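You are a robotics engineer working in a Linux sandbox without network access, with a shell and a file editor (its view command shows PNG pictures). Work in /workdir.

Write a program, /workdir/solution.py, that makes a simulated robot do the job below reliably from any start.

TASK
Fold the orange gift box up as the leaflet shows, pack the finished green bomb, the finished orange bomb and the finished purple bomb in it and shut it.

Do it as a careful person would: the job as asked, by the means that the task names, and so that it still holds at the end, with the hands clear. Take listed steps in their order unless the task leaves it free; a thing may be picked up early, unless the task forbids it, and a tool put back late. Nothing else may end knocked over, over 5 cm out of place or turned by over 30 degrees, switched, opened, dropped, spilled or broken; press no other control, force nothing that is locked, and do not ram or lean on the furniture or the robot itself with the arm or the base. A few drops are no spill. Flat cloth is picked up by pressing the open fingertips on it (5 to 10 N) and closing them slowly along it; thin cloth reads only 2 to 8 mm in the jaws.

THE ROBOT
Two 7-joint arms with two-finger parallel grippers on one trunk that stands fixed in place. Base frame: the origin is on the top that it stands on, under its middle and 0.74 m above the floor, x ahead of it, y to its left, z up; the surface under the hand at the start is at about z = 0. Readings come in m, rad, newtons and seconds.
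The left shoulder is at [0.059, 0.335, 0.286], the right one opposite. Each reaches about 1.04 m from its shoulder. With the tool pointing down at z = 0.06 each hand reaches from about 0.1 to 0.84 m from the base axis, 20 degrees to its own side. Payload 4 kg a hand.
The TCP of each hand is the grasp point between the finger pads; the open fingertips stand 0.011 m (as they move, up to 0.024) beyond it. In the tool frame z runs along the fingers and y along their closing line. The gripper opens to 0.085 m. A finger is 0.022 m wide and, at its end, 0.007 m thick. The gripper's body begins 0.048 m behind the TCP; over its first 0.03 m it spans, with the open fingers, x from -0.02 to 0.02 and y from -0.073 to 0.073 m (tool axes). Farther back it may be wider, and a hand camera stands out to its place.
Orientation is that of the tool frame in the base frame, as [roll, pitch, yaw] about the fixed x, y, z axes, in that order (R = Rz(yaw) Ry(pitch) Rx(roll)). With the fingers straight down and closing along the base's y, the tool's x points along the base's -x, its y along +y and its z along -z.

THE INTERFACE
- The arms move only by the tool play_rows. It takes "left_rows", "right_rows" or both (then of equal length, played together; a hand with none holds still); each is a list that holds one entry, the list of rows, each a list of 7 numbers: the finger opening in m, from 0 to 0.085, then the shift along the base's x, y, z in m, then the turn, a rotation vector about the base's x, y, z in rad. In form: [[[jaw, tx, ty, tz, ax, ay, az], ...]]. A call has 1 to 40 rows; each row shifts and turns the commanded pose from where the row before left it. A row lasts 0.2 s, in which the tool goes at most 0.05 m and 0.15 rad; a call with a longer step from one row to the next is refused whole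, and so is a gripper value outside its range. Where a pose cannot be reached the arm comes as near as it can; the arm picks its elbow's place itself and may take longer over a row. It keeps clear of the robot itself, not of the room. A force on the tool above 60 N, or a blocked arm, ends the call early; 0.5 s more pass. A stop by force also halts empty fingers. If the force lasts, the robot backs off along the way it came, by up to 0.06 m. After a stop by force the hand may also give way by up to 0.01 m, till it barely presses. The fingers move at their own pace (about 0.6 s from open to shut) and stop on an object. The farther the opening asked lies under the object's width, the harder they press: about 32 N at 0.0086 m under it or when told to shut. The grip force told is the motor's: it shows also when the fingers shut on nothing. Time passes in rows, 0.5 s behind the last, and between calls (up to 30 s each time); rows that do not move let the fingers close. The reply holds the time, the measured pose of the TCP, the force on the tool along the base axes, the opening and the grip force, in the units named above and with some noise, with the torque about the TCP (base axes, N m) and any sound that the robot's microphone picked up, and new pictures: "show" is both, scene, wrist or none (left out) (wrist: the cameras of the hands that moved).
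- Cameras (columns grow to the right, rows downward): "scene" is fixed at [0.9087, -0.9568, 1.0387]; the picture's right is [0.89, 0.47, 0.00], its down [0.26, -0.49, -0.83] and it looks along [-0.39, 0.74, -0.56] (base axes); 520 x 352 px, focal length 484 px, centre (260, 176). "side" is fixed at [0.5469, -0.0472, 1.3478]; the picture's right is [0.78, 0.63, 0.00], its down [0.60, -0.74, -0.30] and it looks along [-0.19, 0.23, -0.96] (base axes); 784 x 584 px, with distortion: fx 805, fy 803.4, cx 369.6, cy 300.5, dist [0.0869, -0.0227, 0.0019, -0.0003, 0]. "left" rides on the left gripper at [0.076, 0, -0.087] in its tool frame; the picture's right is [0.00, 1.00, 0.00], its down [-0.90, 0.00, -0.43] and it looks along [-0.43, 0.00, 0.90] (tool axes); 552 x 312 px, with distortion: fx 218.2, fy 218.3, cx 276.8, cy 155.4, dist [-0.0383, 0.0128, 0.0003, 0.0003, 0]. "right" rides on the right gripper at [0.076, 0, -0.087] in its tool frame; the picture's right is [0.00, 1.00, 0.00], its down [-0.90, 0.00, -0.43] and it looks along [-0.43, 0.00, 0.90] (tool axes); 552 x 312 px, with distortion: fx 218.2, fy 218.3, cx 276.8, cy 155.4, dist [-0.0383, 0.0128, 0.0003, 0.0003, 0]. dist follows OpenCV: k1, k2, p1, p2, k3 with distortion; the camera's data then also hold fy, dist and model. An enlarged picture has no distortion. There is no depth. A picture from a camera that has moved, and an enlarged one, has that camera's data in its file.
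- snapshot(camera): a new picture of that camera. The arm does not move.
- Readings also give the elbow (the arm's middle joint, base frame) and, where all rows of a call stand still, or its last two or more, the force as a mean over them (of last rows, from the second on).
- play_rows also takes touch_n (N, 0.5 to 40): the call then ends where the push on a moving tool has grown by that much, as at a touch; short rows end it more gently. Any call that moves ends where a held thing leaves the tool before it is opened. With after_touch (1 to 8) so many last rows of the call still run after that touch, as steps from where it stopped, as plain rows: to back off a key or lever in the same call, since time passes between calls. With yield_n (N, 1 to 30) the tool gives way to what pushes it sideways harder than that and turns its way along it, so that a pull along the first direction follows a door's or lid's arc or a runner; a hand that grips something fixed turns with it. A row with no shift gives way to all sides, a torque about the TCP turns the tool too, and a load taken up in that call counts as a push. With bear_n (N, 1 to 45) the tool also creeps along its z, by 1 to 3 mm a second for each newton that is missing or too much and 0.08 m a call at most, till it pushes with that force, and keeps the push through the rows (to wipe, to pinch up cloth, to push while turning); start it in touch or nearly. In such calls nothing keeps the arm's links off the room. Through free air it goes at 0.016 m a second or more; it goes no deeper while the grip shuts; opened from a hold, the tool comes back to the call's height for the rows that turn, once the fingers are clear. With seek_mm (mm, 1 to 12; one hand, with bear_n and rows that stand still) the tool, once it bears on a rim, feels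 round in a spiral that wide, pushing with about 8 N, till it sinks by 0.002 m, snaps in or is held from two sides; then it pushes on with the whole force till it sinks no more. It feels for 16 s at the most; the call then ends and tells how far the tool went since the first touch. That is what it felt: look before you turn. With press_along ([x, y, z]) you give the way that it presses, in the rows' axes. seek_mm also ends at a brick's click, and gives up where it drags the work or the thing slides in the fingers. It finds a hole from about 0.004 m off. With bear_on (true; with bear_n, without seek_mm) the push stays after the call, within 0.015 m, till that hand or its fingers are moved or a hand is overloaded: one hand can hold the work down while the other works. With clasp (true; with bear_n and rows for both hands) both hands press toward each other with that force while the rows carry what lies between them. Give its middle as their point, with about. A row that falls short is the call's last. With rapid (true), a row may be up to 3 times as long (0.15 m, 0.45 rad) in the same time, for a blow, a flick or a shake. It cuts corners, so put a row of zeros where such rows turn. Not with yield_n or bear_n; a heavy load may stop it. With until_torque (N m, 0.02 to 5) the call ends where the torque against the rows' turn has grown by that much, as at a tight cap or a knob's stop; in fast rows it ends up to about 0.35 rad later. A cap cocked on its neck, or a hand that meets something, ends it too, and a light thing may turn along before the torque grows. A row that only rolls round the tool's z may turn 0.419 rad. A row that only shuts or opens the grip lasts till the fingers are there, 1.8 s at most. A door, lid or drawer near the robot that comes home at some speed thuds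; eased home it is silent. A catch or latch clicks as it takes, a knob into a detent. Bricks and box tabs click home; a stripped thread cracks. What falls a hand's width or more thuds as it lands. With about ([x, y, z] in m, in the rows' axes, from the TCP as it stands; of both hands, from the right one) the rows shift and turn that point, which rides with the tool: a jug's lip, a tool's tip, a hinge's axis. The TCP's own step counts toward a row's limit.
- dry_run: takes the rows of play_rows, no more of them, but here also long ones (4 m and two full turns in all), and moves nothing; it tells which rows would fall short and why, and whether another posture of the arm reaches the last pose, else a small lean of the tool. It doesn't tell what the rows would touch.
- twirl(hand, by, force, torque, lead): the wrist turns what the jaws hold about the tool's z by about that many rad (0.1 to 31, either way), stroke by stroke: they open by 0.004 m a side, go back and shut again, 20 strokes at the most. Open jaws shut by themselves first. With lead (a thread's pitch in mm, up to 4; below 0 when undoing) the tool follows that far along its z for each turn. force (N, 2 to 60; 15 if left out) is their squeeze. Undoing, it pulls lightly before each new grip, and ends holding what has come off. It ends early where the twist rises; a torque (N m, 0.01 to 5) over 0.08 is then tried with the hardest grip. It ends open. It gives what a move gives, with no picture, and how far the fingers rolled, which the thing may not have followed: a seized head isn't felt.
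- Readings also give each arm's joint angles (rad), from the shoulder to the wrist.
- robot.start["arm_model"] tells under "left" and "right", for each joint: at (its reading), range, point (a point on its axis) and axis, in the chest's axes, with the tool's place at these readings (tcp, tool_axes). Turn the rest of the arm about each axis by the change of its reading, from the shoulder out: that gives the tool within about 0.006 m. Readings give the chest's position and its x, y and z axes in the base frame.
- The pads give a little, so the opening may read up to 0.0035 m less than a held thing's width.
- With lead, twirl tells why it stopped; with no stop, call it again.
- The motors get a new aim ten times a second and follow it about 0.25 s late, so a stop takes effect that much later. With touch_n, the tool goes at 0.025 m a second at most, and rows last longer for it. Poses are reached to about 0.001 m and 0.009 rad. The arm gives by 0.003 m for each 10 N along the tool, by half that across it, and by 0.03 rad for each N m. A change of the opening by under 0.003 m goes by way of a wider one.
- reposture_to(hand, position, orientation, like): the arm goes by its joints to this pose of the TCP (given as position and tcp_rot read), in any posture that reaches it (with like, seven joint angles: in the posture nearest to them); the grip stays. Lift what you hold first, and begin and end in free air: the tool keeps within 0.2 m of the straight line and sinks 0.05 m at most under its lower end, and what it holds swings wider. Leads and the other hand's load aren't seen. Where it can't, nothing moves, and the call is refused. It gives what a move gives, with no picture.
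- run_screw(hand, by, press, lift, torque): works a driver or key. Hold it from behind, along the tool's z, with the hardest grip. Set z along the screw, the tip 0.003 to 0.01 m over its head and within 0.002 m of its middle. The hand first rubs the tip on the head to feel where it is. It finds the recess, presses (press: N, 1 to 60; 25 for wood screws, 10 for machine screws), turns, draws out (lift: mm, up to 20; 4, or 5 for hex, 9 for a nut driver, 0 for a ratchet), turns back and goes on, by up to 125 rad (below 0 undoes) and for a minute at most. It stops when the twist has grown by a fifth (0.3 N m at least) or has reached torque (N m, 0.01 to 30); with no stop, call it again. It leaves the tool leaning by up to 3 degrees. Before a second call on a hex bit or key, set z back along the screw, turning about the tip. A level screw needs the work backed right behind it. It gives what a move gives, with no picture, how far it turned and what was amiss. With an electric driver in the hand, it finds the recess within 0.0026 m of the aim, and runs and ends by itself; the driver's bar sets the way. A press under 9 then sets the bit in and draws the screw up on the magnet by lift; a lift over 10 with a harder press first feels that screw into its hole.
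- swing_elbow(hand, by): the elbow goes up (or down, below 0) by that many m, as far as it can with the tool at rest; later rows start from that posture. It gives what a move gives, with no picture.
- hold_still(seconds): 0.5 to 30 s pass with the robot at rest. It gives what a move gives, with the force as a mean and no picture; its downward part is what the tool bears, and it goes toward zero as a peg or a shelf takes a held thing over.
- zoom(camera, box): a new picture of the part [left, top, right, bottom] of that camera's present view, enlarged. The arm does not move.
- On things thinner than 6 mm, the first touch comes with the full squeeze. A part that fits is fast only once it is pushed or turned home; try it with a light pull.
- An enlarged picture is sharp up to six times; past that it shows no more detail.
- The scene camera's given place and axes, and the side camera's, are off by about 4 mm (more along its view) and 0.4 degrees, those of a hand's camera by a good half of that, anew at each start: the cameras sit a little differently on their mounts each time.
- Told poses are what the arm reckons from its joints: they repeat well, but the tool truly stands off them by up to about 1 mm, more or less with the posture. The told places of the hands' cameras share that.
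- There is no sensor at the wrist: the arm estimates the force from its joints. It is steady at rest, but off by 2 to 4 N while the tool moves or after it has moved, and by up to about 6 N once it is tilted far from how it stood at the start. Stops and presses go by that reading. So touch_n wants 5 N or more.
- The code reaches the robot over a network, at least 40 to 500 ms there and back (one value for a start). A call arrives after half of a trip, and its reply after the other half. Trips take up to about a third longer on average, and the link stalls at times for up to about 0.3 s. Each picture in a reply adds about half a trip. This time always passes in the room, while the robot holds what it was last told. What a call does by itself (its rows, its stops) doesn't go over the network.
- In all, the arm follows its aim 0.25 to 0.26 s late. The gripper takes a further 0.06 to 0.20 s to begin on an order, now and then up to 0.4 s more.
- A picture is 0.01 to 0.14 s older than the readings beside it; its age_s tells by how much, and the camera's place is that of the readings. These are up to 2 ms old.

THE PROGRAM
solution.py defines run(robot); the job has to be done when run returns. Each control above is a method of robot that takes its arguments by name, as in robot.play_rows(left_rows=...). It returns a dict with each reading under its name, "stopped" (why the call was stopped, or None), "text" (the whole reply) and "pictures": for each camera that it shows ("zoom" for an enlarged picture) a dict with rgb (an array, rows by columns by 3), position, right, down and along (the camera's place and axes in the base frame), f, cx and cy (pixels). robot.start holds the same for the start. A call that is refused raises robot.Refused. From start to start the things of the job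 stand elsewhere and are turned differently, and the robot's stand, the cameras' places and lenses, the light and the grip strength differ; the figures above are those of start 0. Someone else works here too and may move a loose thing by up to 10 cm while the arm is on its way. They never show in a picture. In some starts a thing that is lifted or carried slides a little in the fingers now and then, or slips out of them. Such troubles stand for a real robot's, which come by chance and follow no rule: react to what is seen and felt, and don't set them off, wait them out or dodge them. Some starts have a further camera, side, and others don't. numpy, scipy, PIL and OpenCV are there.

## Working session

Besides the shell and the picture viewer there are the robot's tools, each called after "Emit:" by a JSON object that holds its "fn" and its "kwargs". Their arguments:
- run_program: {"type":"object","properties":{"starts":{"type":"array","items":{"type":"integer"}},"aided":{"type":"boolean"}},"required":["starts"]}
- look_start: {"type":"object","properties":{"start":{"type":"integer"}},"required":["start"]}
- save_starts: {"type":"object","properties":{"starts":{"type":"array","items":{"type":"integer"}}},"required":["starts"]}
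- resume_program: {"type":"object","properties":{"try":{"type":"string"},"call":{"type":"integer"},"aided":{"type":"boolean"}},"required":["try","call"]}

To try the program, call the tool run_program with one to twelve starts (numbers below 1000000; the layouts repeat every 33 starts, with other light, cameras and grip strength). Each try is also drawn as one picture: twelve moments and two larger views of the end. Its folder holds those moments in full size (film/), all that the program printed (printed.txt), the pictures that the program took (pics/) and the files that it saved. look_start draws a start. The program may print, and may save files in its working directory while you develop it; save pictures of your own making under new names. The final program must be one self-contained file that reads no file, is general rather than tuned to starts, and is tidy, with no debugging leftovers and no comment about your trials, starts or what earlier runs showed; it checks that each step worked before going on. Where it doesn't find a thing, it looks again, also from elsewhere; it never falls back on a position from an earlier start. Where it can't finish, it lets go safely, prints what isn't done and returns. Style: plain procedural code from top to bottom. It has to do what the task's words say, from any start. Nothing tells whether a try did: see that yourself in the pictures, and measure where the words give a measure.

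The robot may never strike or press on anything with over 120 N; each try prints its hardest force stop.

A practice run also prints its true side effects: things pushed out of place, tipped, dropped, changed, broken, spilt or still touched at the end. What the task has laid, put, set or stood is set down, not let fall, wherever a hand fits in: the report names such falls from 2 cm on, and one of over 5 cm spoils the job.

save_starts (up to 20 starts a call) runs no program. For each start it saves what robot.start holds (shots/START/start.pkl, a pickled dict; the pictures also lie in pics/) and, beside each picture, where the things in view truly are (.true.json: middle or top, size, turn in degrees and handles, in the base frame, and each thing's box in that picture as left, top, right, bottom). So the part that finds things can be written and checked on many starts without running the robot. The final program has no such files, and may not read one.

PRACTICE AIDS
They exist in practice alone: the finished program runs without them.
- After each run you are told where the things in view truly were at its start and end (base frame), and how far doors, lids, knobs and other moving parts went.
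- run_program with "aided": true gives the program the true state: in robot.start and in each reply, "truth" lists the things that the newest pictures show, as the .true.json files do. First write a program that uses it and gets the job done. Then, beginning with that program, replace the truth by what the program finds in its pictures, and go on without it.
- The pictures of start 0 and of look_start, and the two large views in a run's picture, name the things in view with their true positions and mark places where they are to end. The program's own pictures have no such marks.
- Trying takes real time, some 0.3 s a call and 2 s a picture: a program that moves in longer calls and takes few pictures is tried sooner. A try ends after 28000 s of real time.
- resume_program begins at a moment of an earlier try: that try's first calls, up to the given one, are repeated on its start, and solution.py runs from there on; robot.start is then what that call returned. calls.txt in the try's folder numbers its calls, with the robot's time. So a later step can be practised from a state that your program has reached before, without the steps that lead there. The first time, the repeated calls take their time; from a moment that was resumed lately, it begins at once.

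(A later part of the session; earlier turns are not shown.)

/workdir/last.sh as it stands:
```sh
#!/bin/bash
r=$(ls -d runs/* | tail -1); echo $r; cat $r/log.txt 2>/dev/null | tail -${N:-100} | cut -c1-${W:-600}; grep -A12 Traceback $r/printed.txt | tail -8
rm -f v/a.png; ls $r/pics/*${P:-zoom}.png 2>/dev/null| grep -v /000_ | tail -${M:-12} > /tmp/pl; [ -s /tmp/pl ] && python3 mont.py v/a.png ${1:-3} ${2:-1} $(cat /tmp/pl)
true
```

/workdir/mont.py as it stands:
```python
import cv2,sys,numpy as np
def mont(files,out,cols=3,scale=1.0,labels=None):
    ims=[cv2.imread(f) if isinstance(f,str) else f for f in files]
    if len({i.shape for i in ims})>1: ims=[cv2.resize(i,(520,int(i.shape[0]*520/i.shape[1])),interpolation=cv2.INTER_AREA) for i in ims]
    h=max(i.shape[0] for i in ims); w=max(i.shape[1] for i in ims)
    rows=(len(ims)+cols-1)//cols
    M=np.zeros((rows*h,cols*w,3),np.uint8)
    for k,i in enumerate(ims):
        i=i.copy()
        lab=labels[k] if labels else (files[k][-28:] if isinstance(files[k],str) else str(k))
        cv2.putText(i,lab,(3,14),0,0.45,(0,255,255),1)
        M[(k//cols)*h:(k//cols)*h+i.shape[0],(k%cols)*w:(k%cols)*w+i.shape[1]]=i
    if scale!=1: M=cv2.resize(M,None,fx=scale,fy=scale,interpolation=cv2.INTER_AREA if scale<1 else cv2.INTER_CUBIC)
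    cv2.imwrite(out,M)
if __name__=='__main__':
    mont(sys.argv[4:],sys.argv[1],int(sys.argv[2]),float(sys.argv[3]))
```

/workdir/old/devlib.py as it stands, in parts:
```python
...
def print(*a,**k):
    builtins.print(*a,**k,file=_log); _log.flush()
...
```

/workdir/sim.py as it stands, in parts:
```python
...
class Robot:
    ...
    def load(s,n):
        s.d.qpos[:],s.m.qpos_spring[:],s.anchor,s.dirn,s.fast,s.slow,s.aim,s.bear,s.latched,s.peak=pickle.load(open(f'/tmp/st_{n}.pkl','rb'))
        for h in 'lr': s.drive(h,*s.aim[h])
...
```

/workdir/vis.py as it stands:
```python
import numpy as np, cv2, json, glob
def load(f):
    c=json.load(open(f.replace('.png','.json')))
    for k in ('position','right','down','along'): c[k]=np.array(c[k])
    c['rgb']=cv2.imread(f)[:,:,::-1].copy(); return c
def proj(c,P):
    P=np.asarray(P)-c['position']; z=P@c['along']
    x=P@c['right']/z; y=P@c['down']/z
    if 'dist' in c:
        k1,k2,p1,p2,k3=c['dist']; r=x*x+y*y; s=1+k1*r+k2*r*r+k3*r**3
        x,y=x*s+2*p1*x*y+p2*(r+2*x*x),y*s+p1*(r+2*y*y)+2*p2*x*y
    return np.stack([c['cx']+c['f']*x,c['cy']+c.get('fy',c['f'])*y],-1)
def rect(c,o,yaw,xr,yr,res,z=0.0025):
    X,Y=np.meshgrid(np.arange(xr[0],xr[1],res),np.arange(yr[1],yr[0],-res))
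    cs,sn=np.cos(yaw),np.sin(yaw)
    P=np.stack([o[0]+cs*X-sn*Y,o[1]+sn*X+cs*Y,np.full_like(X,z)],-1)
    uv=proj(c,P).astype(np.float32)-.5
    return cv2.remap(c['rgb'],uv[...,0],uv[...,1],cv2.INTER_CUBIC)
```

Emit:
{"fn": "resume_program", "kwargs": {"try": "038_start7", "call": 179, "aided": true}}

```text
start 7: the program ran to its end; ended at 547 s after 25 calls; force stops 0; side effects: none; picture: runs/043_start7/film.png
truly, at the start (base frame, m): orange gift box middle [0.344, -0.185, 0.001], turned 91.0 degrees; finished green bomb middle [0.198, 0.213, 0.038], turned -178.0 degrees; orange gift box inside top [0.34, -0.185, 0.003], turned 91.0 degrees; finished orange bomb middle [0.185, 0.124, 0.038], turned 160.0 degrees; finished purple bomb middle [0.173, 0.035, 0.038], turned 177.0 degrees; orange gift box front wall middle [0.429, -0.184, 0.001], turned to 0.0 degrees (shut 90.0, open 0.0); orange gift box left front ear middle [0.429, -0.311, 0.001], turned to -0.0 degrees (shut 90.0, open 0.0); orange gift box left outer wall middle [0.346, -0.327, 0.001], turned to -0.0 degrees (shut 90.0, open 0.0); orange gift box back wall middle [0.258, -0.187, 0.001], turned to -0.0 degrees (shut 90.0, open 0.0); orange gift box right front ear middle [0.426, -0.057, 0.001], turned to -0.0 degrees (shut 90.0, open 0.0); orange gift box left wall top middle [0.346, -0.364, 0.001], turned to -0.0 degrees (shut 90.0, open 0.0); orange gift box left back ear middle [0.262, -0.313, 0.001], turned to 0.0 degrees (shut 90.0, open 0.0); orange gift box right outer wall middle [0.342, -0.044, 0.001], turned to -0.0 degrees (shut 90.0, open 0.0); orange gift box right inner wall middle [0.341, 0.029, 0.001], turned to -0.0 degrees (shut 90.0, open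 0.0); orange gift box left inner wall middle [0.347, -0.4, 0.001], turned to -0.0 degrees (shut 90.0, open 0.0); orange gift box right wall top middle [0.341, -0.007, 0.001], turned to -0.0 degrees (shut 90.0, open 0.0)
truly, at the end (base frame, m): orange gift box middle [0.361, -0.198, 0.001], turned 92.0 degrees; finished green bomb middle [0.198, 0.213, 0.038], turned -178.0 degrees; orange gift box inside top [0.357, -0.199, 0.003], turned 92.0 degrees; finished orange bomb middle [0.185, 0.124, 0.038], turned 160.0 degrees; finished purple bomb middle [0.173, 0.035, 0.038], turned 177.0 degrees; orange gift box lid middle [0.361, -0.198, 0.068], turned to 91.4 degrees (shut 90.0, open 0.0); orange gift box left outer wall middle [0.366, -0.306, 0.036], turned to 89.6 degrees (shut 90.0, open 0.0); orange gift box left wall top middle [0.365, -0.303, 0.07], turned to 87.0 degrees (shut 90.0, open 0.0); orange gift box left inner wall middle [0.365, -0.299, 0.037], turned to 92.3 degrees (shut 90.0, open 0.0); orange gift box left lid wing middle [0.364, -0.292, 0.043], turned to 99.0 degrees (shut 90.0, open 0.0); orange gift box front wall middle [0.413, -0.196, 0.035], turned to 89.2 degrees (shut 90.0, open 0.0); orange gift box tuck flap middle [0.41, -0.196, 0.034], turned to 88.2 degrees (shut 90.0, open 0.0); orange gift box right wall top middle [0.357, -0.094, 0.07], turned to 85.0 degrees (shut 90.0, open 0.0); orange gift box back wall middle [0.311, -0.2, 0.036], turned to 91.1 degrees (shut 90.0, open 0.0); orange gift box right lid wing middle [0.356, -0.105, 0.042], turned to 97.7 degrees (shut 90.0, open 0.0); orange gift box right inner wall middle [0.357, -0.097, 0.037], turned to 94.4 degrees (shut 90.0, open 0.0)
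truly, parts that move: orange gift box front wall turns from 90 (shut) to 0 (open) degrees: 0 at the start, 0 to 90.8 on the way, 89.2 at the end; orange gift box left front ear turns from 90 (shut) to 0 (open) degrees: -0 at the start, -0 to -0 on the way, -0 at the end; orange gift box left outer wall turns from 90 (shut) to 0 (open) degrees: -0 at the start, -0 to 89.6 on the way, 89.6 at the end; orange gift box back wall turns from 90 (shut) to 0 (open) degrees: -0 at the start, -0 to 91.1 on the way, 91.1 at the end; orange gift box right front ear turns from 90 (shut) to 0 (open) degrees: -0 at the start, -0 to -0 on the way, -0 at the end; orange gift box left wall top turns from 90 (shut) to 0 (open) degrees: -0 at the start, -0 to 87.2 on the way, 87 at the end; orange gift box left back ear turns from 90 (shut) to 0 (open) degrees: 0 at the start, 0 to 0 on the way, 0 at the end; orange gift box right outer wall turns from 90 (shut) to 0 (open) degrees: -0 at the start, -0 to 89.6 on the way, 89.6 at the end
```

```bash
cd /workdir; M=3 ./last.sh 3 1
```

```text
runs/043_start7
60 l [-50 35 195] F[0 3 4] g0 [355 -195 93] BW=87 FW=91 L=-16 TF=78
upright l [-49 -1 165] F[-1 1 7] g0 [356 -196 93] BW=90 FW=91 L=-5 TF=104
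a 140 l [-50 -22 136] F[ 2 -4 9] g0 [351 -198 92 t2] BW=90 FW=91 L=19 TF=114
a 167 l [-49 -44 100] F[ 1 -6 7] g0 [350 -198 92 t2] BW=90 FW=91 L=45 TF=114
a 178 l [-48 -49 84] F[ 2 -7 5] g0 [348 -198 93] BW=90 FW=91 L=54 TF=114
a 188 l [-49 -50 71] F[ 1 -6 6] g0 [348 -198 92] BW=90 FW=91 L=62 TF=114
out 5 l [-49 -51 71] F[ 0 -1 5] g0 [350 -198 92] BW=90 FW=91 L=62 TF=114
out 10 l [-51 -54 72] F[-0 -0 4] g0 [351 -199 92] BW=90 FW=91 L=59 TF=112
out 15 l [-51 -59 72] F[1 2 2] g0 [351 -198 92] BW=90 FW=91 L=58 TF=108
out 25 l [-50 -70 72] F[-1 3 3] g0 [351 -198 92] BW=90 FW=91 L=58 TF=108
above l [ 0 -14 150] F[ 1 -0 2] g0 [351 -198 92] BW=90 FW=91 L=58 TF=108
shut l [ -1 -33 69] F[-3 1 4] g0 [361 -199 92] BW=91 FW=89 L=91 TF=88
released l [ -1 -33 150] F[1 0 2] g0 [361 -198 92] BW=91 FW=89 L=91 TF=88
end  [361 -198 92] BW=91 FW=89 L=91 TF=88
```

View /workdir/v/a.png

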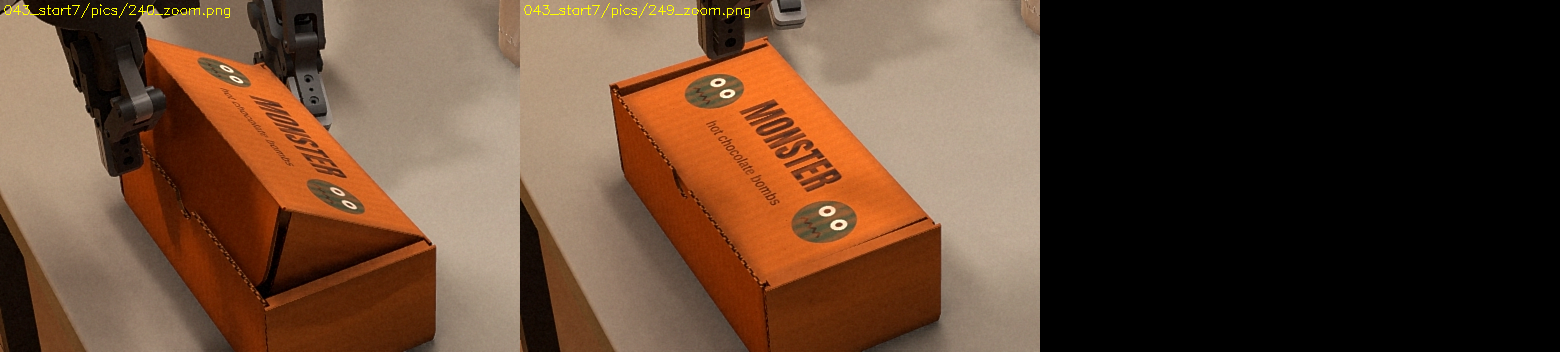

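```bash
cd /workdir
cp src/f_shut.py old/f_shut_043.py; cat maps.py lay.py; python3 - <<'E'
import json
d=json.load(open('/workdir/shots/7/pics/000_side.true.json'))
print(json.dumps(d)[:2500])
E
```

```text
import numpy as np,cv2,json
from vis import *
from mont import mont
ims=[]
res=.004
for s in range(33):
    c=load(f'shots/{s}/pics/000_side.png')
    # picture: up = +x, left = +y
    im=rect(c,(0,0),-np.pi/2,(-.72,.62),(-.2,.66),res,z=0)[:,:,::-1].copy()
    im=np.clip(im*(150/np.percentile(im,80)),0,255).astype(np.uint8)
    px=lambda x,y:(int((-y+.72)/res),int((.66-x)/res))
    for p,r in (((0,0),.05),((.06,.33),.046),((.06,-.33),.046)): cv2.circle(im,px(*p),int(r/res),(0,255,0),1)
    for x in (.3,.4,.5): cv2.line(im,px(x,.72),px(x,.66),(255,255,0),1); cv2.line(im,px(x,-.62),px(x,-.56),(255,255,0),1)
    ims.append(im)
mont(ims,'v/maps.png',6,1,[str(i) for i in range(33)])
import json,sys,glob,pickle
for s in range(40):
    d={}
    for f in glob.glob(f'shots/{s}/pics/*.true.json'):
        for t in json.load(open(f))['things']:
            t.pop('box',None); d[t['name']]=t
    st=pickle.load(open(f'shots/{s}/start.pkl','rb'))
    b=d.get('orange gift box',{}); g=d.get('gift board',{})
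    print(s,b.get('centre'),b.get('size'),b.get('yaw'),'board',g.get('centre'),g.get('yaw'),[d.get(f'finished {c} bomb',{}).get('centre') for c in ('green','orange','purple')],list(st['pictures'])[3:],st['arm_model']['left']['point'][0],st['chest position'], [k for k in d if 'box' not in k and 'bomb' not in k and 'board' not in k])
{"time_s": 0.0, "things": [{"name": "orange gift box", "centre": [0.344, -0.185, 0.001], "size": [0.214, 0.102, 0.002], "yaw": 91.0, "tilt": 0, "foot_top_z": [0.0, 0.003], "box": [434, 219, 555, 349]}, {"name": "finished green bomb", "centre": [0.198, 0.213, 0.038], "size": [0.056, 0.056, 0.052], "yaw": -178.0, "tilt": 0, "foot_top_z": [0.012, 0.064], "box": [274, 138, 307, 171]}, {"name": "orange gift box inside", "top": [0.34, -0.185, 0.003], "size": [0.172, 0.076], "yaw": 91.0}, {"name": "finished orange bomb", "centre": [0.185, 0.124, 0.038], "size": [0.056, 0.056, 0.052], "yaw": 160.0, "tilt": 0, "foot_top_z": [0.012, 0.064], "box": [300, 183, 333, 215]}, {"name": "finished purple bomb", "centre": [0.173, 0.035, 0.038], "size": [0.056, 0.056, 0.052], "yaw": 177.0, "tilt": 0, "foot_top_z": [0.012, 0.064], "box": [326, 227, 358, 259]}, {"name": "orange gift box front wall", "centre": [0.429, -0.184, 0.001], "moves": "turns", "axis": [0.01, -1.0, 0.0], "pivot": [0.395, -0.185, 0.001], "now": 0.0, "shut_open": [90.0, 0.0], "box": [479, 196, 570, 311]}, {"name": "orange gift box left front ear", "centre": [0.429, -0.311, 0.001], "handles": [[0.426, -0.328, 0.001]], "moves": "turns", "axis": [-1.0, -0.01, 0.0], "pivot": [0.431, -0.288, 0.001], "now": -0.0, "shut_open": [90.0, 0.0], "box": [555, 288, 594, 330]}, {"name": "orange gift box left outer wall", "centre": [0.346, -0.327, 0.001], "moves": "turns", "axis": [-1.0, -0.01, 0.0], "pivot": [0.345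, -0.292, 0.001], "now": -0.0, "shut_open": [90.0, 0.0], "box": [510, 312, 581, 380]}, {"name": "orange gift box back wall", "centre": [0.258, -0.187, 0.001], "moves": "turns", "axis": [-0.01, 1.0, 0.0], "pivot": [0.292, -0.186, 0.001], "now": -0.0, "shut_open": [90.0, 0.0], "box": [404, 257, 509, 372]}, {"name": "orange gift box right front ear", "centre": [0.426, -0.057, 0.001], "handles": [[0.422, -0.041, 0.001]], "moves": "turns", "axis": [1.0, 0.01, 0.0], "pivot": [0.428, -0.08, 0.001], "now": -0.0, "shut_open": [90.0, 0.0], "box": [464, 183, 508, 219]}, {"name": "orange gift box left wall top", "centre": [0.346, -0.364, 0.001], "moves": "turns", "axis": [-1.0, -0.01, 0.0], "pivot": [0.346, -0.361, 0.001], "now": -0.0, "shut_open": [90.0, 0.0], "box": [537, 344, 582, 381]}, {"name": "orange gift box left back ear", "centre": [0.262, -0.313, 0.001], "handles": [[0.266, -0.33, 0.001]], "moves": "turns", "axis": [-1.0, -0.01, 0.0], "pivot": [0.259, -0.291, 0.001], "now": 0.0, "shut_open": [90.0, 0.0], "box": [47
```

```bash
cd /workdir; ls; cat src/a_core.py
```

```text
__pycache__
e7.py
e8.py
e9.py
last.sh
lay.py
loc.py
log.txt
maps.py
mk.sh
mont.py
old
pics
runs
shots
show_true.py
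sim.py
solution.py
src
start0
t1.py
t2.py
t3.py
t4.py
t5.py
t6.py
true_poses.json
v
vis.py
import re
from types import SimpleNamespace

import cv2
import numpy as np
from scipy import ndimage, optimize
from scipy.spatial.transform import Rotation

HANDS = ('left', 'right')
SHOULDER = {'left': np.array([60., 330., 286.]), 'right': np.array([60., -330., 286.])}
WRIST_BACK = 309.5

# The robot, its latest readings, the hands' commanded poses and what is known of the scene.
S = SimpleNamespace(robot=None, last=None, aim={}, clicked=False, box=None)


class Failed(Exception):
    """A step could not be done."""


# ---------------------------------------------------------------- geometry (mm and degrees)

def sin(a):
    return np.sin(np.radians(a))


def cos(a):
    return np.cos(np.radians(a))


def angle_of(x, y):
    return np.degrees(np.arctan2(y, x))


def wrap(a):
    return (a + 180) % 360 - 180


def turn(x=0., y=0., z=0.):
    return Rotation.from_rotvec([x, y, z], degrees=True).as_matrix()


def pointing_down(yaw):
    return np.array([[cos(yaw), sin(yaw), 0], [sin(yaw), -cos(yaw), 0], [0, 0, -1.]])


def to_world(points, box=None):
    x, y, yaw = S.box if box is None else box
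    return np.asarray(points, float) @ turn(z=yaw).T + [x, y, 0]


def to_box(points, box=None):
    x, y, yaw = S.box if box is None else box
    return (np.asarray(points, float) - [x, y, 0]) @ turn(z=yaw)


def tip_length(gap):
    """How far the fingertips stand beyond the TCP."""
    return 24 - np.sqrt(57 ** 2 - 5 ** 2) + np.sqrt(57 ** 2 - (gap / 2 - 5) ** 2)


def world_pose(point, axes, gap=0., x=0., y=0.):
    """The pose (TCP, axes, opening) that puts the point (x, y) of the fingertips' plane at `point`."""
    return np.asarray(point, float) - axes @ [x, y, tip_length(gap)], axes, gap


def at(side, X, Y, Z, yaw=-90, lean=0, fwd=0, gap=0, x=0, y=0):
    """A pose in the box's frame, mirrored for side -1; the hand leans outward by `lean` and to the front by `fwd`."""
    axes = turn(z=S.box[2]) @ turn(y=side * lean) @ turn(x=fwd) @ pointing_down(yaw if side > 0 else 180 - yaw)
    return world_pose(to_world([side * X, Y, Z]), axes, gap, x, side * y)


def backed(pose, distance):
    """The pose drawn back along the fingers."""
    return pose[0] - distance * pose[1][:, 2], pose[1], pose[2]


def shifted(pose, dx=0., dy=0., dz=0., gap=None):
    return pose[0] + [dx, dy, dz], pose[1], pose[2] if gap is None else gap


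# ---------------------------------------------------------------- motion

def measured(hand):
    axes = Rotation.from_euler('xyz', S.last[hand + '_tcp_rot']).as_matrix()
    return 1000 * np.array(S.last[hand + '_position']), axes, 1000 * S.last[hand + '_finger_gap']


def tip(hand):
    """Where the fingertips' middle is, in the box's frame."""
    place, axes, gap = measured(hand)
    return to_box(place + axes[:, 2] * tip_length(gap))


def force(hand):
    return np.array(S.last[hand + '_contact_force']) @ turn(z=S.box[2])


def sync(hand):
    place, axes, gap = measured(hand)
    S.aim[hand] = place, axes, S.aim[hand][2] if hand in S.aim else min(max(gap, 0), 85)


def split(hand, pose):
    """A pose's tilt (a rotation vector) and yaw, the yaw unwound as the wrist has to hold it."""
    place, axes, _ = pose
    yaw = angle_of(axes[0, 0] - axes[1, 1], axes[1, 0] + axes[0, 1])
    reach = place - WRIST_BACK * axes[:, 2] - SHOULDER[hand]
    outward = angle_of(reach[0], reach[1])
    tilt = Rotation.from_matrix(axes @ pointing_down(yaw).T).as_rotvec(degrees=True)
    return tilt, outward + wrap(yaw - outward)


def rows_for(keys, step):
    """Rows that take the hands through keys: dicts of hand -> pose, with 'rows' for a least number of rows."""
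    hands = [hand for hand in HANDS if any(hand in key for key in keys)]
    rows, owners = {hand: [] for hand in hands}, []
    now = {hand: S.aim[hand] for hand in hands}
    for index, key in enumerate(keys):
        count, ends = key.get('rows', 1), {}
        for hand in hands:
            a, b = now[hand], key.get(hand, now[hand])
            (tilt_a, yaw_a), (tilt_b, yaw_b) = split(hand, a), split(hand, b)
            ends[hand] = a, b, tilt_a, tilt_b, yaw_a, yaw_b
            swing = np.linalg.norm(tilt_b - tilt_a) + abs(yaw_b - yaw_a)
            count = max(count, int(np.ceil(max(np.linalg.norm(b[0] - a[0]) / key.get('step', step), swing / 8) - 1e-6)))
        for hand in hands:
            a, b, tilt_a, tilt_b, yaw_a, yaw_b = ends[hand]
            before = a[1]
            for t in np.arange(1, count + 1) / count:
                axes = turn(*(tilt_a + t * (tilt_b - tilt_a))) @ pointing_down(yaw_a + t * (yaw_b - yaw_a))
                gap = np.clip(a[2] + t * (b[2] - a[2]), 0, 85)
                spin = Rotation.from_matrix(axes @ before.T).as_rotvec()
                rows[hand].append([float(v) for v in (gap / 1000, *(b[0] - a[0]) / count / 1000, *spin)])
                before = axes
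            now[hand] = b
        owners += [index] * count
    return rows, now, owners


def play(keys, step=40, carrying=False, **options):
    """Move through the keys. Returns whether a touch (or the loss of what is carried) ended the move; fails on other stops."""
    rows, ends, owners = rows_for(keys, step)
    for first in range(0, len(owners), 40):
        S.last = S.robot.play_rows(**{hand + '_rows': [rows[hand][first:first + 40]] for hand in rows}, **options)
        dbg_note(S.last)
        S.clicked |= 'click' in S.last['text']
        why = S.last['stopped'] or ('a pose is out of reach' if 'short by' in S.last['text'] else None)
        if not why:
            continue
        dbg_stop(why)
        for hand in rows:
            sync(hand)
        if 'held thing' in why and not carrying:
            row = re.search(r'row (\d+)', why)
            done = owners[min(first + (int(row.group(1)) - 1 if row else 0), len(owners) - 1)]
            goals = {hand: pose for key in keys[:done + 1] for hand, pose in key.items() if hand in HANDS}
            return play([{**keys[done], **goals}] + keys[done + 1:], step, **options)
        if 'held thing' in why or 'changed by' in why:
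            return True
        raise Failed(why)
    S.aim.update(ends)
    return False


def move(hand, poses, **options):
    """Move one hand through poses; a pair (pose, n) takes n rows at least."""
    return play([{hand: p[0], 'rows': p[1]} if len(p) == 2 else {hand: p} for p in poses], **options)


def wait(seconds):
    S.last = S.robot.hold_still(seconds=seconds)
    dbg_note(S.last)


def touch(hand, pose, newtons=6):
    """Creep toward the pose until something is felt; tells whether it was."""
    return move(hand, [pose], step=2, touch_n=newtons)


def hold_down(hand, pose, newtons=35, along=(0, 0, -1)):
    """Press the card onto the table at this pose, and keep pressing while the other hand works."""
    move(hand, [backed(pose, 16)])
    if not touch(hand, backed(pose, -12)):
        raise Failed('the card was not felt under the hand')
    still = [[S.aim[hand][2] / 1000] + [0.] * 6] * 6
    S.last = S.robot.play_rows(**{hand + '_rows': [still]}, bear_n=newtons, bear_on=True, press_along=[float(v) for v in along])
    sync(hand)


def let_up(hand, rise=40):
    """Take a pressing hand off the card."""
    move(hand, [(shifted(S.aim[hand], dz=rise), 3)])
    sync(hand)
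    move(hand, [(S.aim[hand], 1)])


def begin(robot):
    S.robot, S.last, S.aim = robot, robot.start, {}
    for hand in HANDS:
        sync(hand)
```

```bash
cd /workdir; cat src/d_fold.py; cat src/f_shut.py
```

```text
# ---------------------------------------------------------------- folding

def lift_edge(hand, edge, length, top, squeeze):
    """Crease a flat flap by pressing a fingertip against its end and raising it by `top` degrees.

    edge(r, z) is the pose with the finger's side r from the crease and z over the table."""
    move(hand, [edge(length + 8, 30), edge(length + 8, 12)])
    level = np.clip(tip(hand)[2], -2.5, 2) if touch(hand, edge(length + 8, -6)) else 0
    dbg('touched', hand)
    r = length - squeeze
    for stage, rest in ((14, 4), (top, 0.35 * top)):
        arc = [edge(r * cos(a), level + r * sin(a)) for a in np.arange(2, stage + 1, 2)]
        move(hand, [(edge(length + 6, level - 1.5), 2), (edge(r, level - 1.5), 5), (edge(r, level + 1), 2)] + arc + [(arc[-1], 8)])
        dbg('lifted', hand)
        move(hand, arc[-2:int(rest / 2) - 2:-1] + [(edge(length + 8, level + r * sin(rest)), 6), edge(length + 8, level + 3)])
        dbg('rest', hand)


def holding(side, X):
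    return at(-side, X, 0, 0, yaw=0, lean=25, gap=72)


def crease_walls(side, far, near):
    """Lift the front wall by its edge, then curl the floor up by it, which creases the back wall."""
    def edge(r, z):
        return at(side, -40, -51 - r, z, fwd=1.5, x=-11)

    def curl(floor):
        wall = 18 + 1.25 * floor
        overlap = np.interp(floor, [0, 20], [16, 22])
        return edge(102 * cos(floor) - 102 + 66 * cos(wall), max(102 * sin(floor) + 68 * sin(wall) - overlap, 4))

    hold = at(side, -30, 100, 0, yaw=0, lean=30)
    play([{far: shifted(hold, dz=100), near: edge(76, 100)}])
    hold_down(far, hold)
    lift_edge(near, edge, 68, 46, 6)
    dbg('creased', near)
    path = [curl(a) for a in range(0, 58, 3)]
    move(near, [edge(76, 4)] + path)
    dbg('curled', near)
    move(near, path[:6:-2] + [edge(75, 100)])
    dbg('uncurled', near)
    let_up(far)


def raise_back_wall(side, pusher):
    """Stand the back wall up by the root of the lid's wing, then fold it far over so that it stays upright."""
    def push(X, Y, Z, back=0):
        return at(side, X, Y, Z, 180, 10, -back, y=-7)

    def by_wing(a):
        if a <= 80:
            return push(110, 51 + 164 * cos(a), 160 * sin(a) - 24)
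        return push(110, 52 + 136 * cos(a), 2 + 136 * sin(a))

    def by_wall(a):
        return push(50, 52 + 52 * cos(a), 2 + 52 * sin(a), np.interp(a, [110, 150], [20, 10]))

    move(pusher, [push(112, 226, 150), push(110, 226, 16)] + [by_wing(a) for a in range(14, 123, 4)])
    dbg('wing', pusher)
    behind = [push(112, 222, 110), push(112, 222, 30), push(60, 215, 30), push(50, 150, 35, 5), push(50, 100, 45, 15), by_wall(90)]
    move(pusher, [by_wing(a) for a in range(114, 49, -8)] + behind[:3])
    dbg('behind', pusher)
    dbg_view(az=-10)
    move(pusher, behind[3:] + [by_wall(a) for a in range(95, 131, 5)], step=12)
    dbg('130', pusher)
    move(pusher, [by_wall(a) for a in range(132, 160, 3)])
    dbg('over', pusher)
    wait(22)
    dbg('held', pusher)
    dbg_view(az=-10)
    move(pusher, [by_wall(a) for a in range(156, 90, -6)] + behind[:2:-1] + [push(60, 170, 130), push(220, 170, 150)])
    dbg('back wall', pusher)


def raise_front_wall(side, pusher):
    def push(a):
        along = 52 * cos(a) if a > 90 else 65 * cos(a)
        height = 2 + 52 * sin(a) if a > 90 else max(68 * sin(a) - 16, 4)
        return at(side, 30, -52 - along, height, fwd=np.interp(a, [90, 150], [0, 12]), x=-11)

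    move(pusher, [at(side, 220, -60, 150), at(side, 60, -132, 110, x=-11), at(side, 30, -132, 40, x=-11), at(side, 30, -132, 4, x=-11)]
         + [push(a) for a in range(12, 141, 6)] + [push(a) for a in range(140, 159, 3)])
    dbg('over', pusher)
    wait(22)
    dbg('held', pusher)
    dbg_view(az=-10)
    move(pusher, [push(a) for a in range(160, 60, -12)])
    dbg('front wall', pusher)


def hold_floor(side, hand, X=20, gap=66, lean=0):
    """Reach into the box from the front and press its floor down, X from the middle, away from `side`."""
    pose = at(-side, X, 3, 0, lean=lean, fwd=16, gap=gap)
    move(hand, [backed(pose, 100 if tip(hand)[2] > 60 else 20)])
    hold_down(hand, pose, 42)
    dbg('hold', hand)


def leave_floor(hand):
    let_up(hand, 16)
    move(hand, [backed(S.aim[hand], 90)])


def fold_ear(side, hand, end, top=165):
    """Sweep the ear of the back (end 1) or front (end -1) wall into the box and press it over."""
    def pose(X, Y, fwd):
        return at(side, X, end * Y, 15, lean=50, fwd=fwd if end > 0 else 0)

    def push(a):
        along, off = np.interp(a, [-30, 0, 30, 80, 150], [45, 40, 38, 31, 36]), 11 * abs(cos(a)) + 4.5 * abs(sin(a)) + 1.25
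        return pose(104 + along * cos(a) + off * sin(a), 51 - along * sin(a) + off * cos(a), np.interp(a, [0, 60], [32, 24]))

    move(hand, [pose(185, 20, 22), pose(180, 90, 32), pose(150, 106, 32)] + [push(a) for a in range(-45, top + 1, 15)])
    wait(6)
    dbg('ear', hand)
    dbg_view(100 * side, 0, 40, 120, az=-20, el=60)
    move(hand, [push(a) for a in range(top - 15, 60, -20)] + [pose(185, 20, 22)])
    dbg('ear in', hand)


def square_walls(side, hand):
    """Push the front and back walls upright, which lowers the ears' top edges."""
    def pose(X, Y, Z):
        return at(side, X, Y, Z, lean=50, fwd=12)

    move(hand, [pose(150, -50, 50), pose(135, -95, 50), pose(92, -85, 50), (pose(92, -60, 50), 6), (pose(92, -60, 50), 10), (pose(92, -85, 50), 5),
                pose(150, -85, 60), pose(190, 0, 125), pose(190, 110, 125), pose(140, 110, 125), (pose(140, 53, 125), 12), (pose(140, 53, 125), 10)])
    dbg('square', hand)
    move(hand, [(pose(140, 85, 125), 8), pose(195, 85, 125), pose(220, -10, 110)])
    dbg('squared', hand)


def raise_side(side, hand):
    """Stand a side flap up and leave the fingertip behind its upper end."""
    move(hand, [at(side, 240, -25, 110, 180)])
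    lift_edge(hand, lambda r, z: at(side, 107 + r, -22, z, 180, lean=-1.5, x=11), 141.5, 46, 7)
    move(hand, [at(side, 280, -20, 50, -135), at(side, 272, -10, 10)])
    dbg('creased', hand)
    move(hand, [at(side, 107 + 137 * cos(a), -10, max(137 * sin(a) - 22, 6), y=13) for a in range(8, 89, 4)])
    dbg('edge', hand)


def roll_side(side, hand):
    """Roll a raised side flap's inner wall over the ears until its tab sits in the slot."""
    def rolling(roll):
        """The inner finger bears on the inner wall; from 90 degrees on the outer one backs the outer wall."""
        d = np.interp(roll, [0, 90, 150, 180], [42, 44, 44, 35])
        X = 107 - 5.9 * sin(roll / 2) - d * sin(roll) + 1.25 * cos(roll)
        Z = 69.75 + 5.9 * cos(roll / 2) + d * cos(roll) + 1.25 * sin(roll)
        lean = np.interp(roll, [0, 30, 80, 145, 175], [0, 0, 28, 8, 0])
        corner = np.interp(roll + lean, [0, 45, 70, 90, 110], [13, 11, 7, 4, 0])
        gap = np.interp(roll, [0, 40, 80], [0, 70, 76]) if roll <= 80 else (108.5 + np.interp(roll, [80, 120], [10, 0]) - X) / cos(lean)
        return at(side, X, -10, Z, lean=lean, gap=gap, y=gap / 2 + corner)

    for rolls in (range(10, 81, 10), range(90, 121, 10), range(130, 151, 5), range(155, 166, 5), range(170, 181, 5)):
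        move(hand, [rolling(a) for a in rolls])
        dbg('roll', hand)
    move(hand, [(at(side, 104, -10, 35, gap=5), 5)])
    dbg('pinch', hand)
    move(hand, [(at(side, 104, -10, 26, gap=5), 5)])
    dbg('down', hand)
    move(hand, [(at(side, 104, -10, 17, gap=5), 5)])
    dbg('down', hand)
    move(hand, [(at(side, 104, -10, 26, gap=26), 3), at(side, 104, -10, 110, gap=26)])
    dbg('off', hand)


# ---------------------------------------------------------------- shutting

def fold_wing(side, hand, top=175):
    """Sweep a wing of the lid forward and press it over, so that it stays turned inward."""
    def pose(X, Y):
        return at(side, X, Y, 112, lean=52, fwd=10)

    def push(a):
        along, off = 47, 11 * abs(cos(a)) + 4.5 * abs(sin(a)) + 1.25
        return pose(96.3 + along * cos(a) + off * sin(a), 51 - along * sin(a) + off * cos(a))

    move(hand, [pose(200, 0), pose(195, 95), pose(150, 95)] + [push(a) for a in range(-20, top + 1, 13)])
    wait(5)
    dbg('wing', hand)
    dbg_view(60 * side, 0, 100, 140, az=-70, el=50)
    move(hand, [push(a) for a in range(top - 13, 70, -13)] + [pose(200, -10)])
    dbg('wing in', hand)


def crease_tuck(side, hand, back=58, forward=35):
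    """Take the tuck loosely between the fingers and bend it forward while the lid goes back."""
    def grip(lid, a, gap=0., s=14):
        axes = turn(z=S.box[2]) @ turn(x=a) @ turn(y=side * 15) @ pointing_down(0 if side > 0 else 180)
        return world_pose(to_world([side * 42, 51 - 98.9 * sin(lid) - s * sin(a), 69.45 + 98.9 * cos(lid) + s * cos(a)]), axes, gap)

    move(hand, [at(side, 200, -10, 260, lean=15), grip(0, 0, 50, 85), grip(0, 0, 50), (grip(0, 0), 5)])
    move(hand, [grip(-back * t, forward * t) for t in np.linspace(0.05, 1, 20)])
    dbg('bent', hand, 1)
    dbg_view(0, 50, 100, 180, az=0, el=10)
    wait(12)
    rest = 0.5
    move(hand, [grip(-back * t, forward * t) for t in np.linspace(0.95, rest, 8)]
         + [(grip(-back * rest, forward * rest, 50), 4), grip(-back * rest, forward * rest, 50, 85), at(side, 200, -10, 260, lean=15)])
    dbg('tuck creased', hand)


def shut_lid(side, pusher, stopper, lid0, tuck0):
    """Lay the lid down by its tuck, bent in so far that it passes inside the front wall, then press the lid home."""
    def on_tuck(a):
        """The fingertip on the tuck's end and then on its outer face, while the tuck points a degrees from upright."""
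        tuck = np.interp(a, [lid0 + tuck0, 60, 90, 140], [tuck0, 75, 93, 121])
        lid, fwd = a - tuck, np.interp(a, [40, 110, 160, 180], [-28, 0, 8, 3])
        s, x = (63, 10) if a - fwd < 90 else (42, -11)
        Y = 53 - 98.9 * sin(lid) - s * sin(a) + 1.25 * cos(a)
        Z = 69.45 + 98.9 * cos(lid) + s * cos(a) + 1.25 * sin(a)
        return at(side, -50, Y, max(Z, 70.5), lean=5, fwd=fwd, x=x)

    def stop(X, Y):
        return at(-side, X, Y, 44, lean=62, fwd=-11, x=11)

    play([{pusher: at(side, 200, -40, 260), stopper: at(-side, 200, -20, 90, lean=58)}, {pusher: at(side, -50, 0, 270, lean=5), stopper: stop(160, 66)}])
    move(pusher, [shifted(on_tuck(lid0 + tuck0 - 12), dz=40)] + [(on_tuck(lid0 + tuck0 - a), 2) for a in (12, 8, 4, 0)]
         + [on_tuck(a) for a in np.arange(lid0 + tuck0 + 3, 60, 3)])
    dbg('60', pusher)
    move(pusher, [on_tuck(a) for a in np.arange(60, 100, 3)])
    dbg('upright', pusher)
    play([{pusher: on_tuck(100), stopper: stop(66, 66)}, {stopper: stop(66, 53), 'rows': 5}])
    for first, last in ((102, 140), (140, 167), (168, 178), (178, 188)):
        play([{pusher: on_tuck(a), stopper: stop(66, 53)} for a in np.arange(first, last, 2)])
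        dbg('a %d' % last, pusher)
    dbg_view(0, 0, 100, 150, az=180, el=10)
    wait(8)
    here = S.aim[pusher]
    for d in (5, 10, 15, 25):
        play([{pusher: shifted(here, *(turn(z=S.box[2]) @ [0, -d, 1.5])), stopper: stop(66, 53), 'rows': 4}])
        dbg('out %d' % d, pusher)
    dbg_look(0, 0, 70, 150)
    if A().get('TF', 0) < 95: return
    move(pusher, [at(side, -45, -75, 150, lean=8), at(side, 0, -15, 150, lean=8)])
    dbg('above', pusher)
    move(pusher, [at(side, 0, 51 - 84 * sin(a) + 1.25 * cos(a), 70.7 + 84 * cos(a), lean=8, x=11 * np.clip((90 - a) / 15, 0, 1)) for a in range(44, 95, 3)])
    dbg('shut', pusher)
    wait(15)
    move(pusher, [(at(side, 0, -33, 95, lean=8), 12), at(side, 0, -33, 150, lean=8)])
    dbg('released', pusher)
    move(stopper, [stop(66, 66), stop(160, 66)])
```

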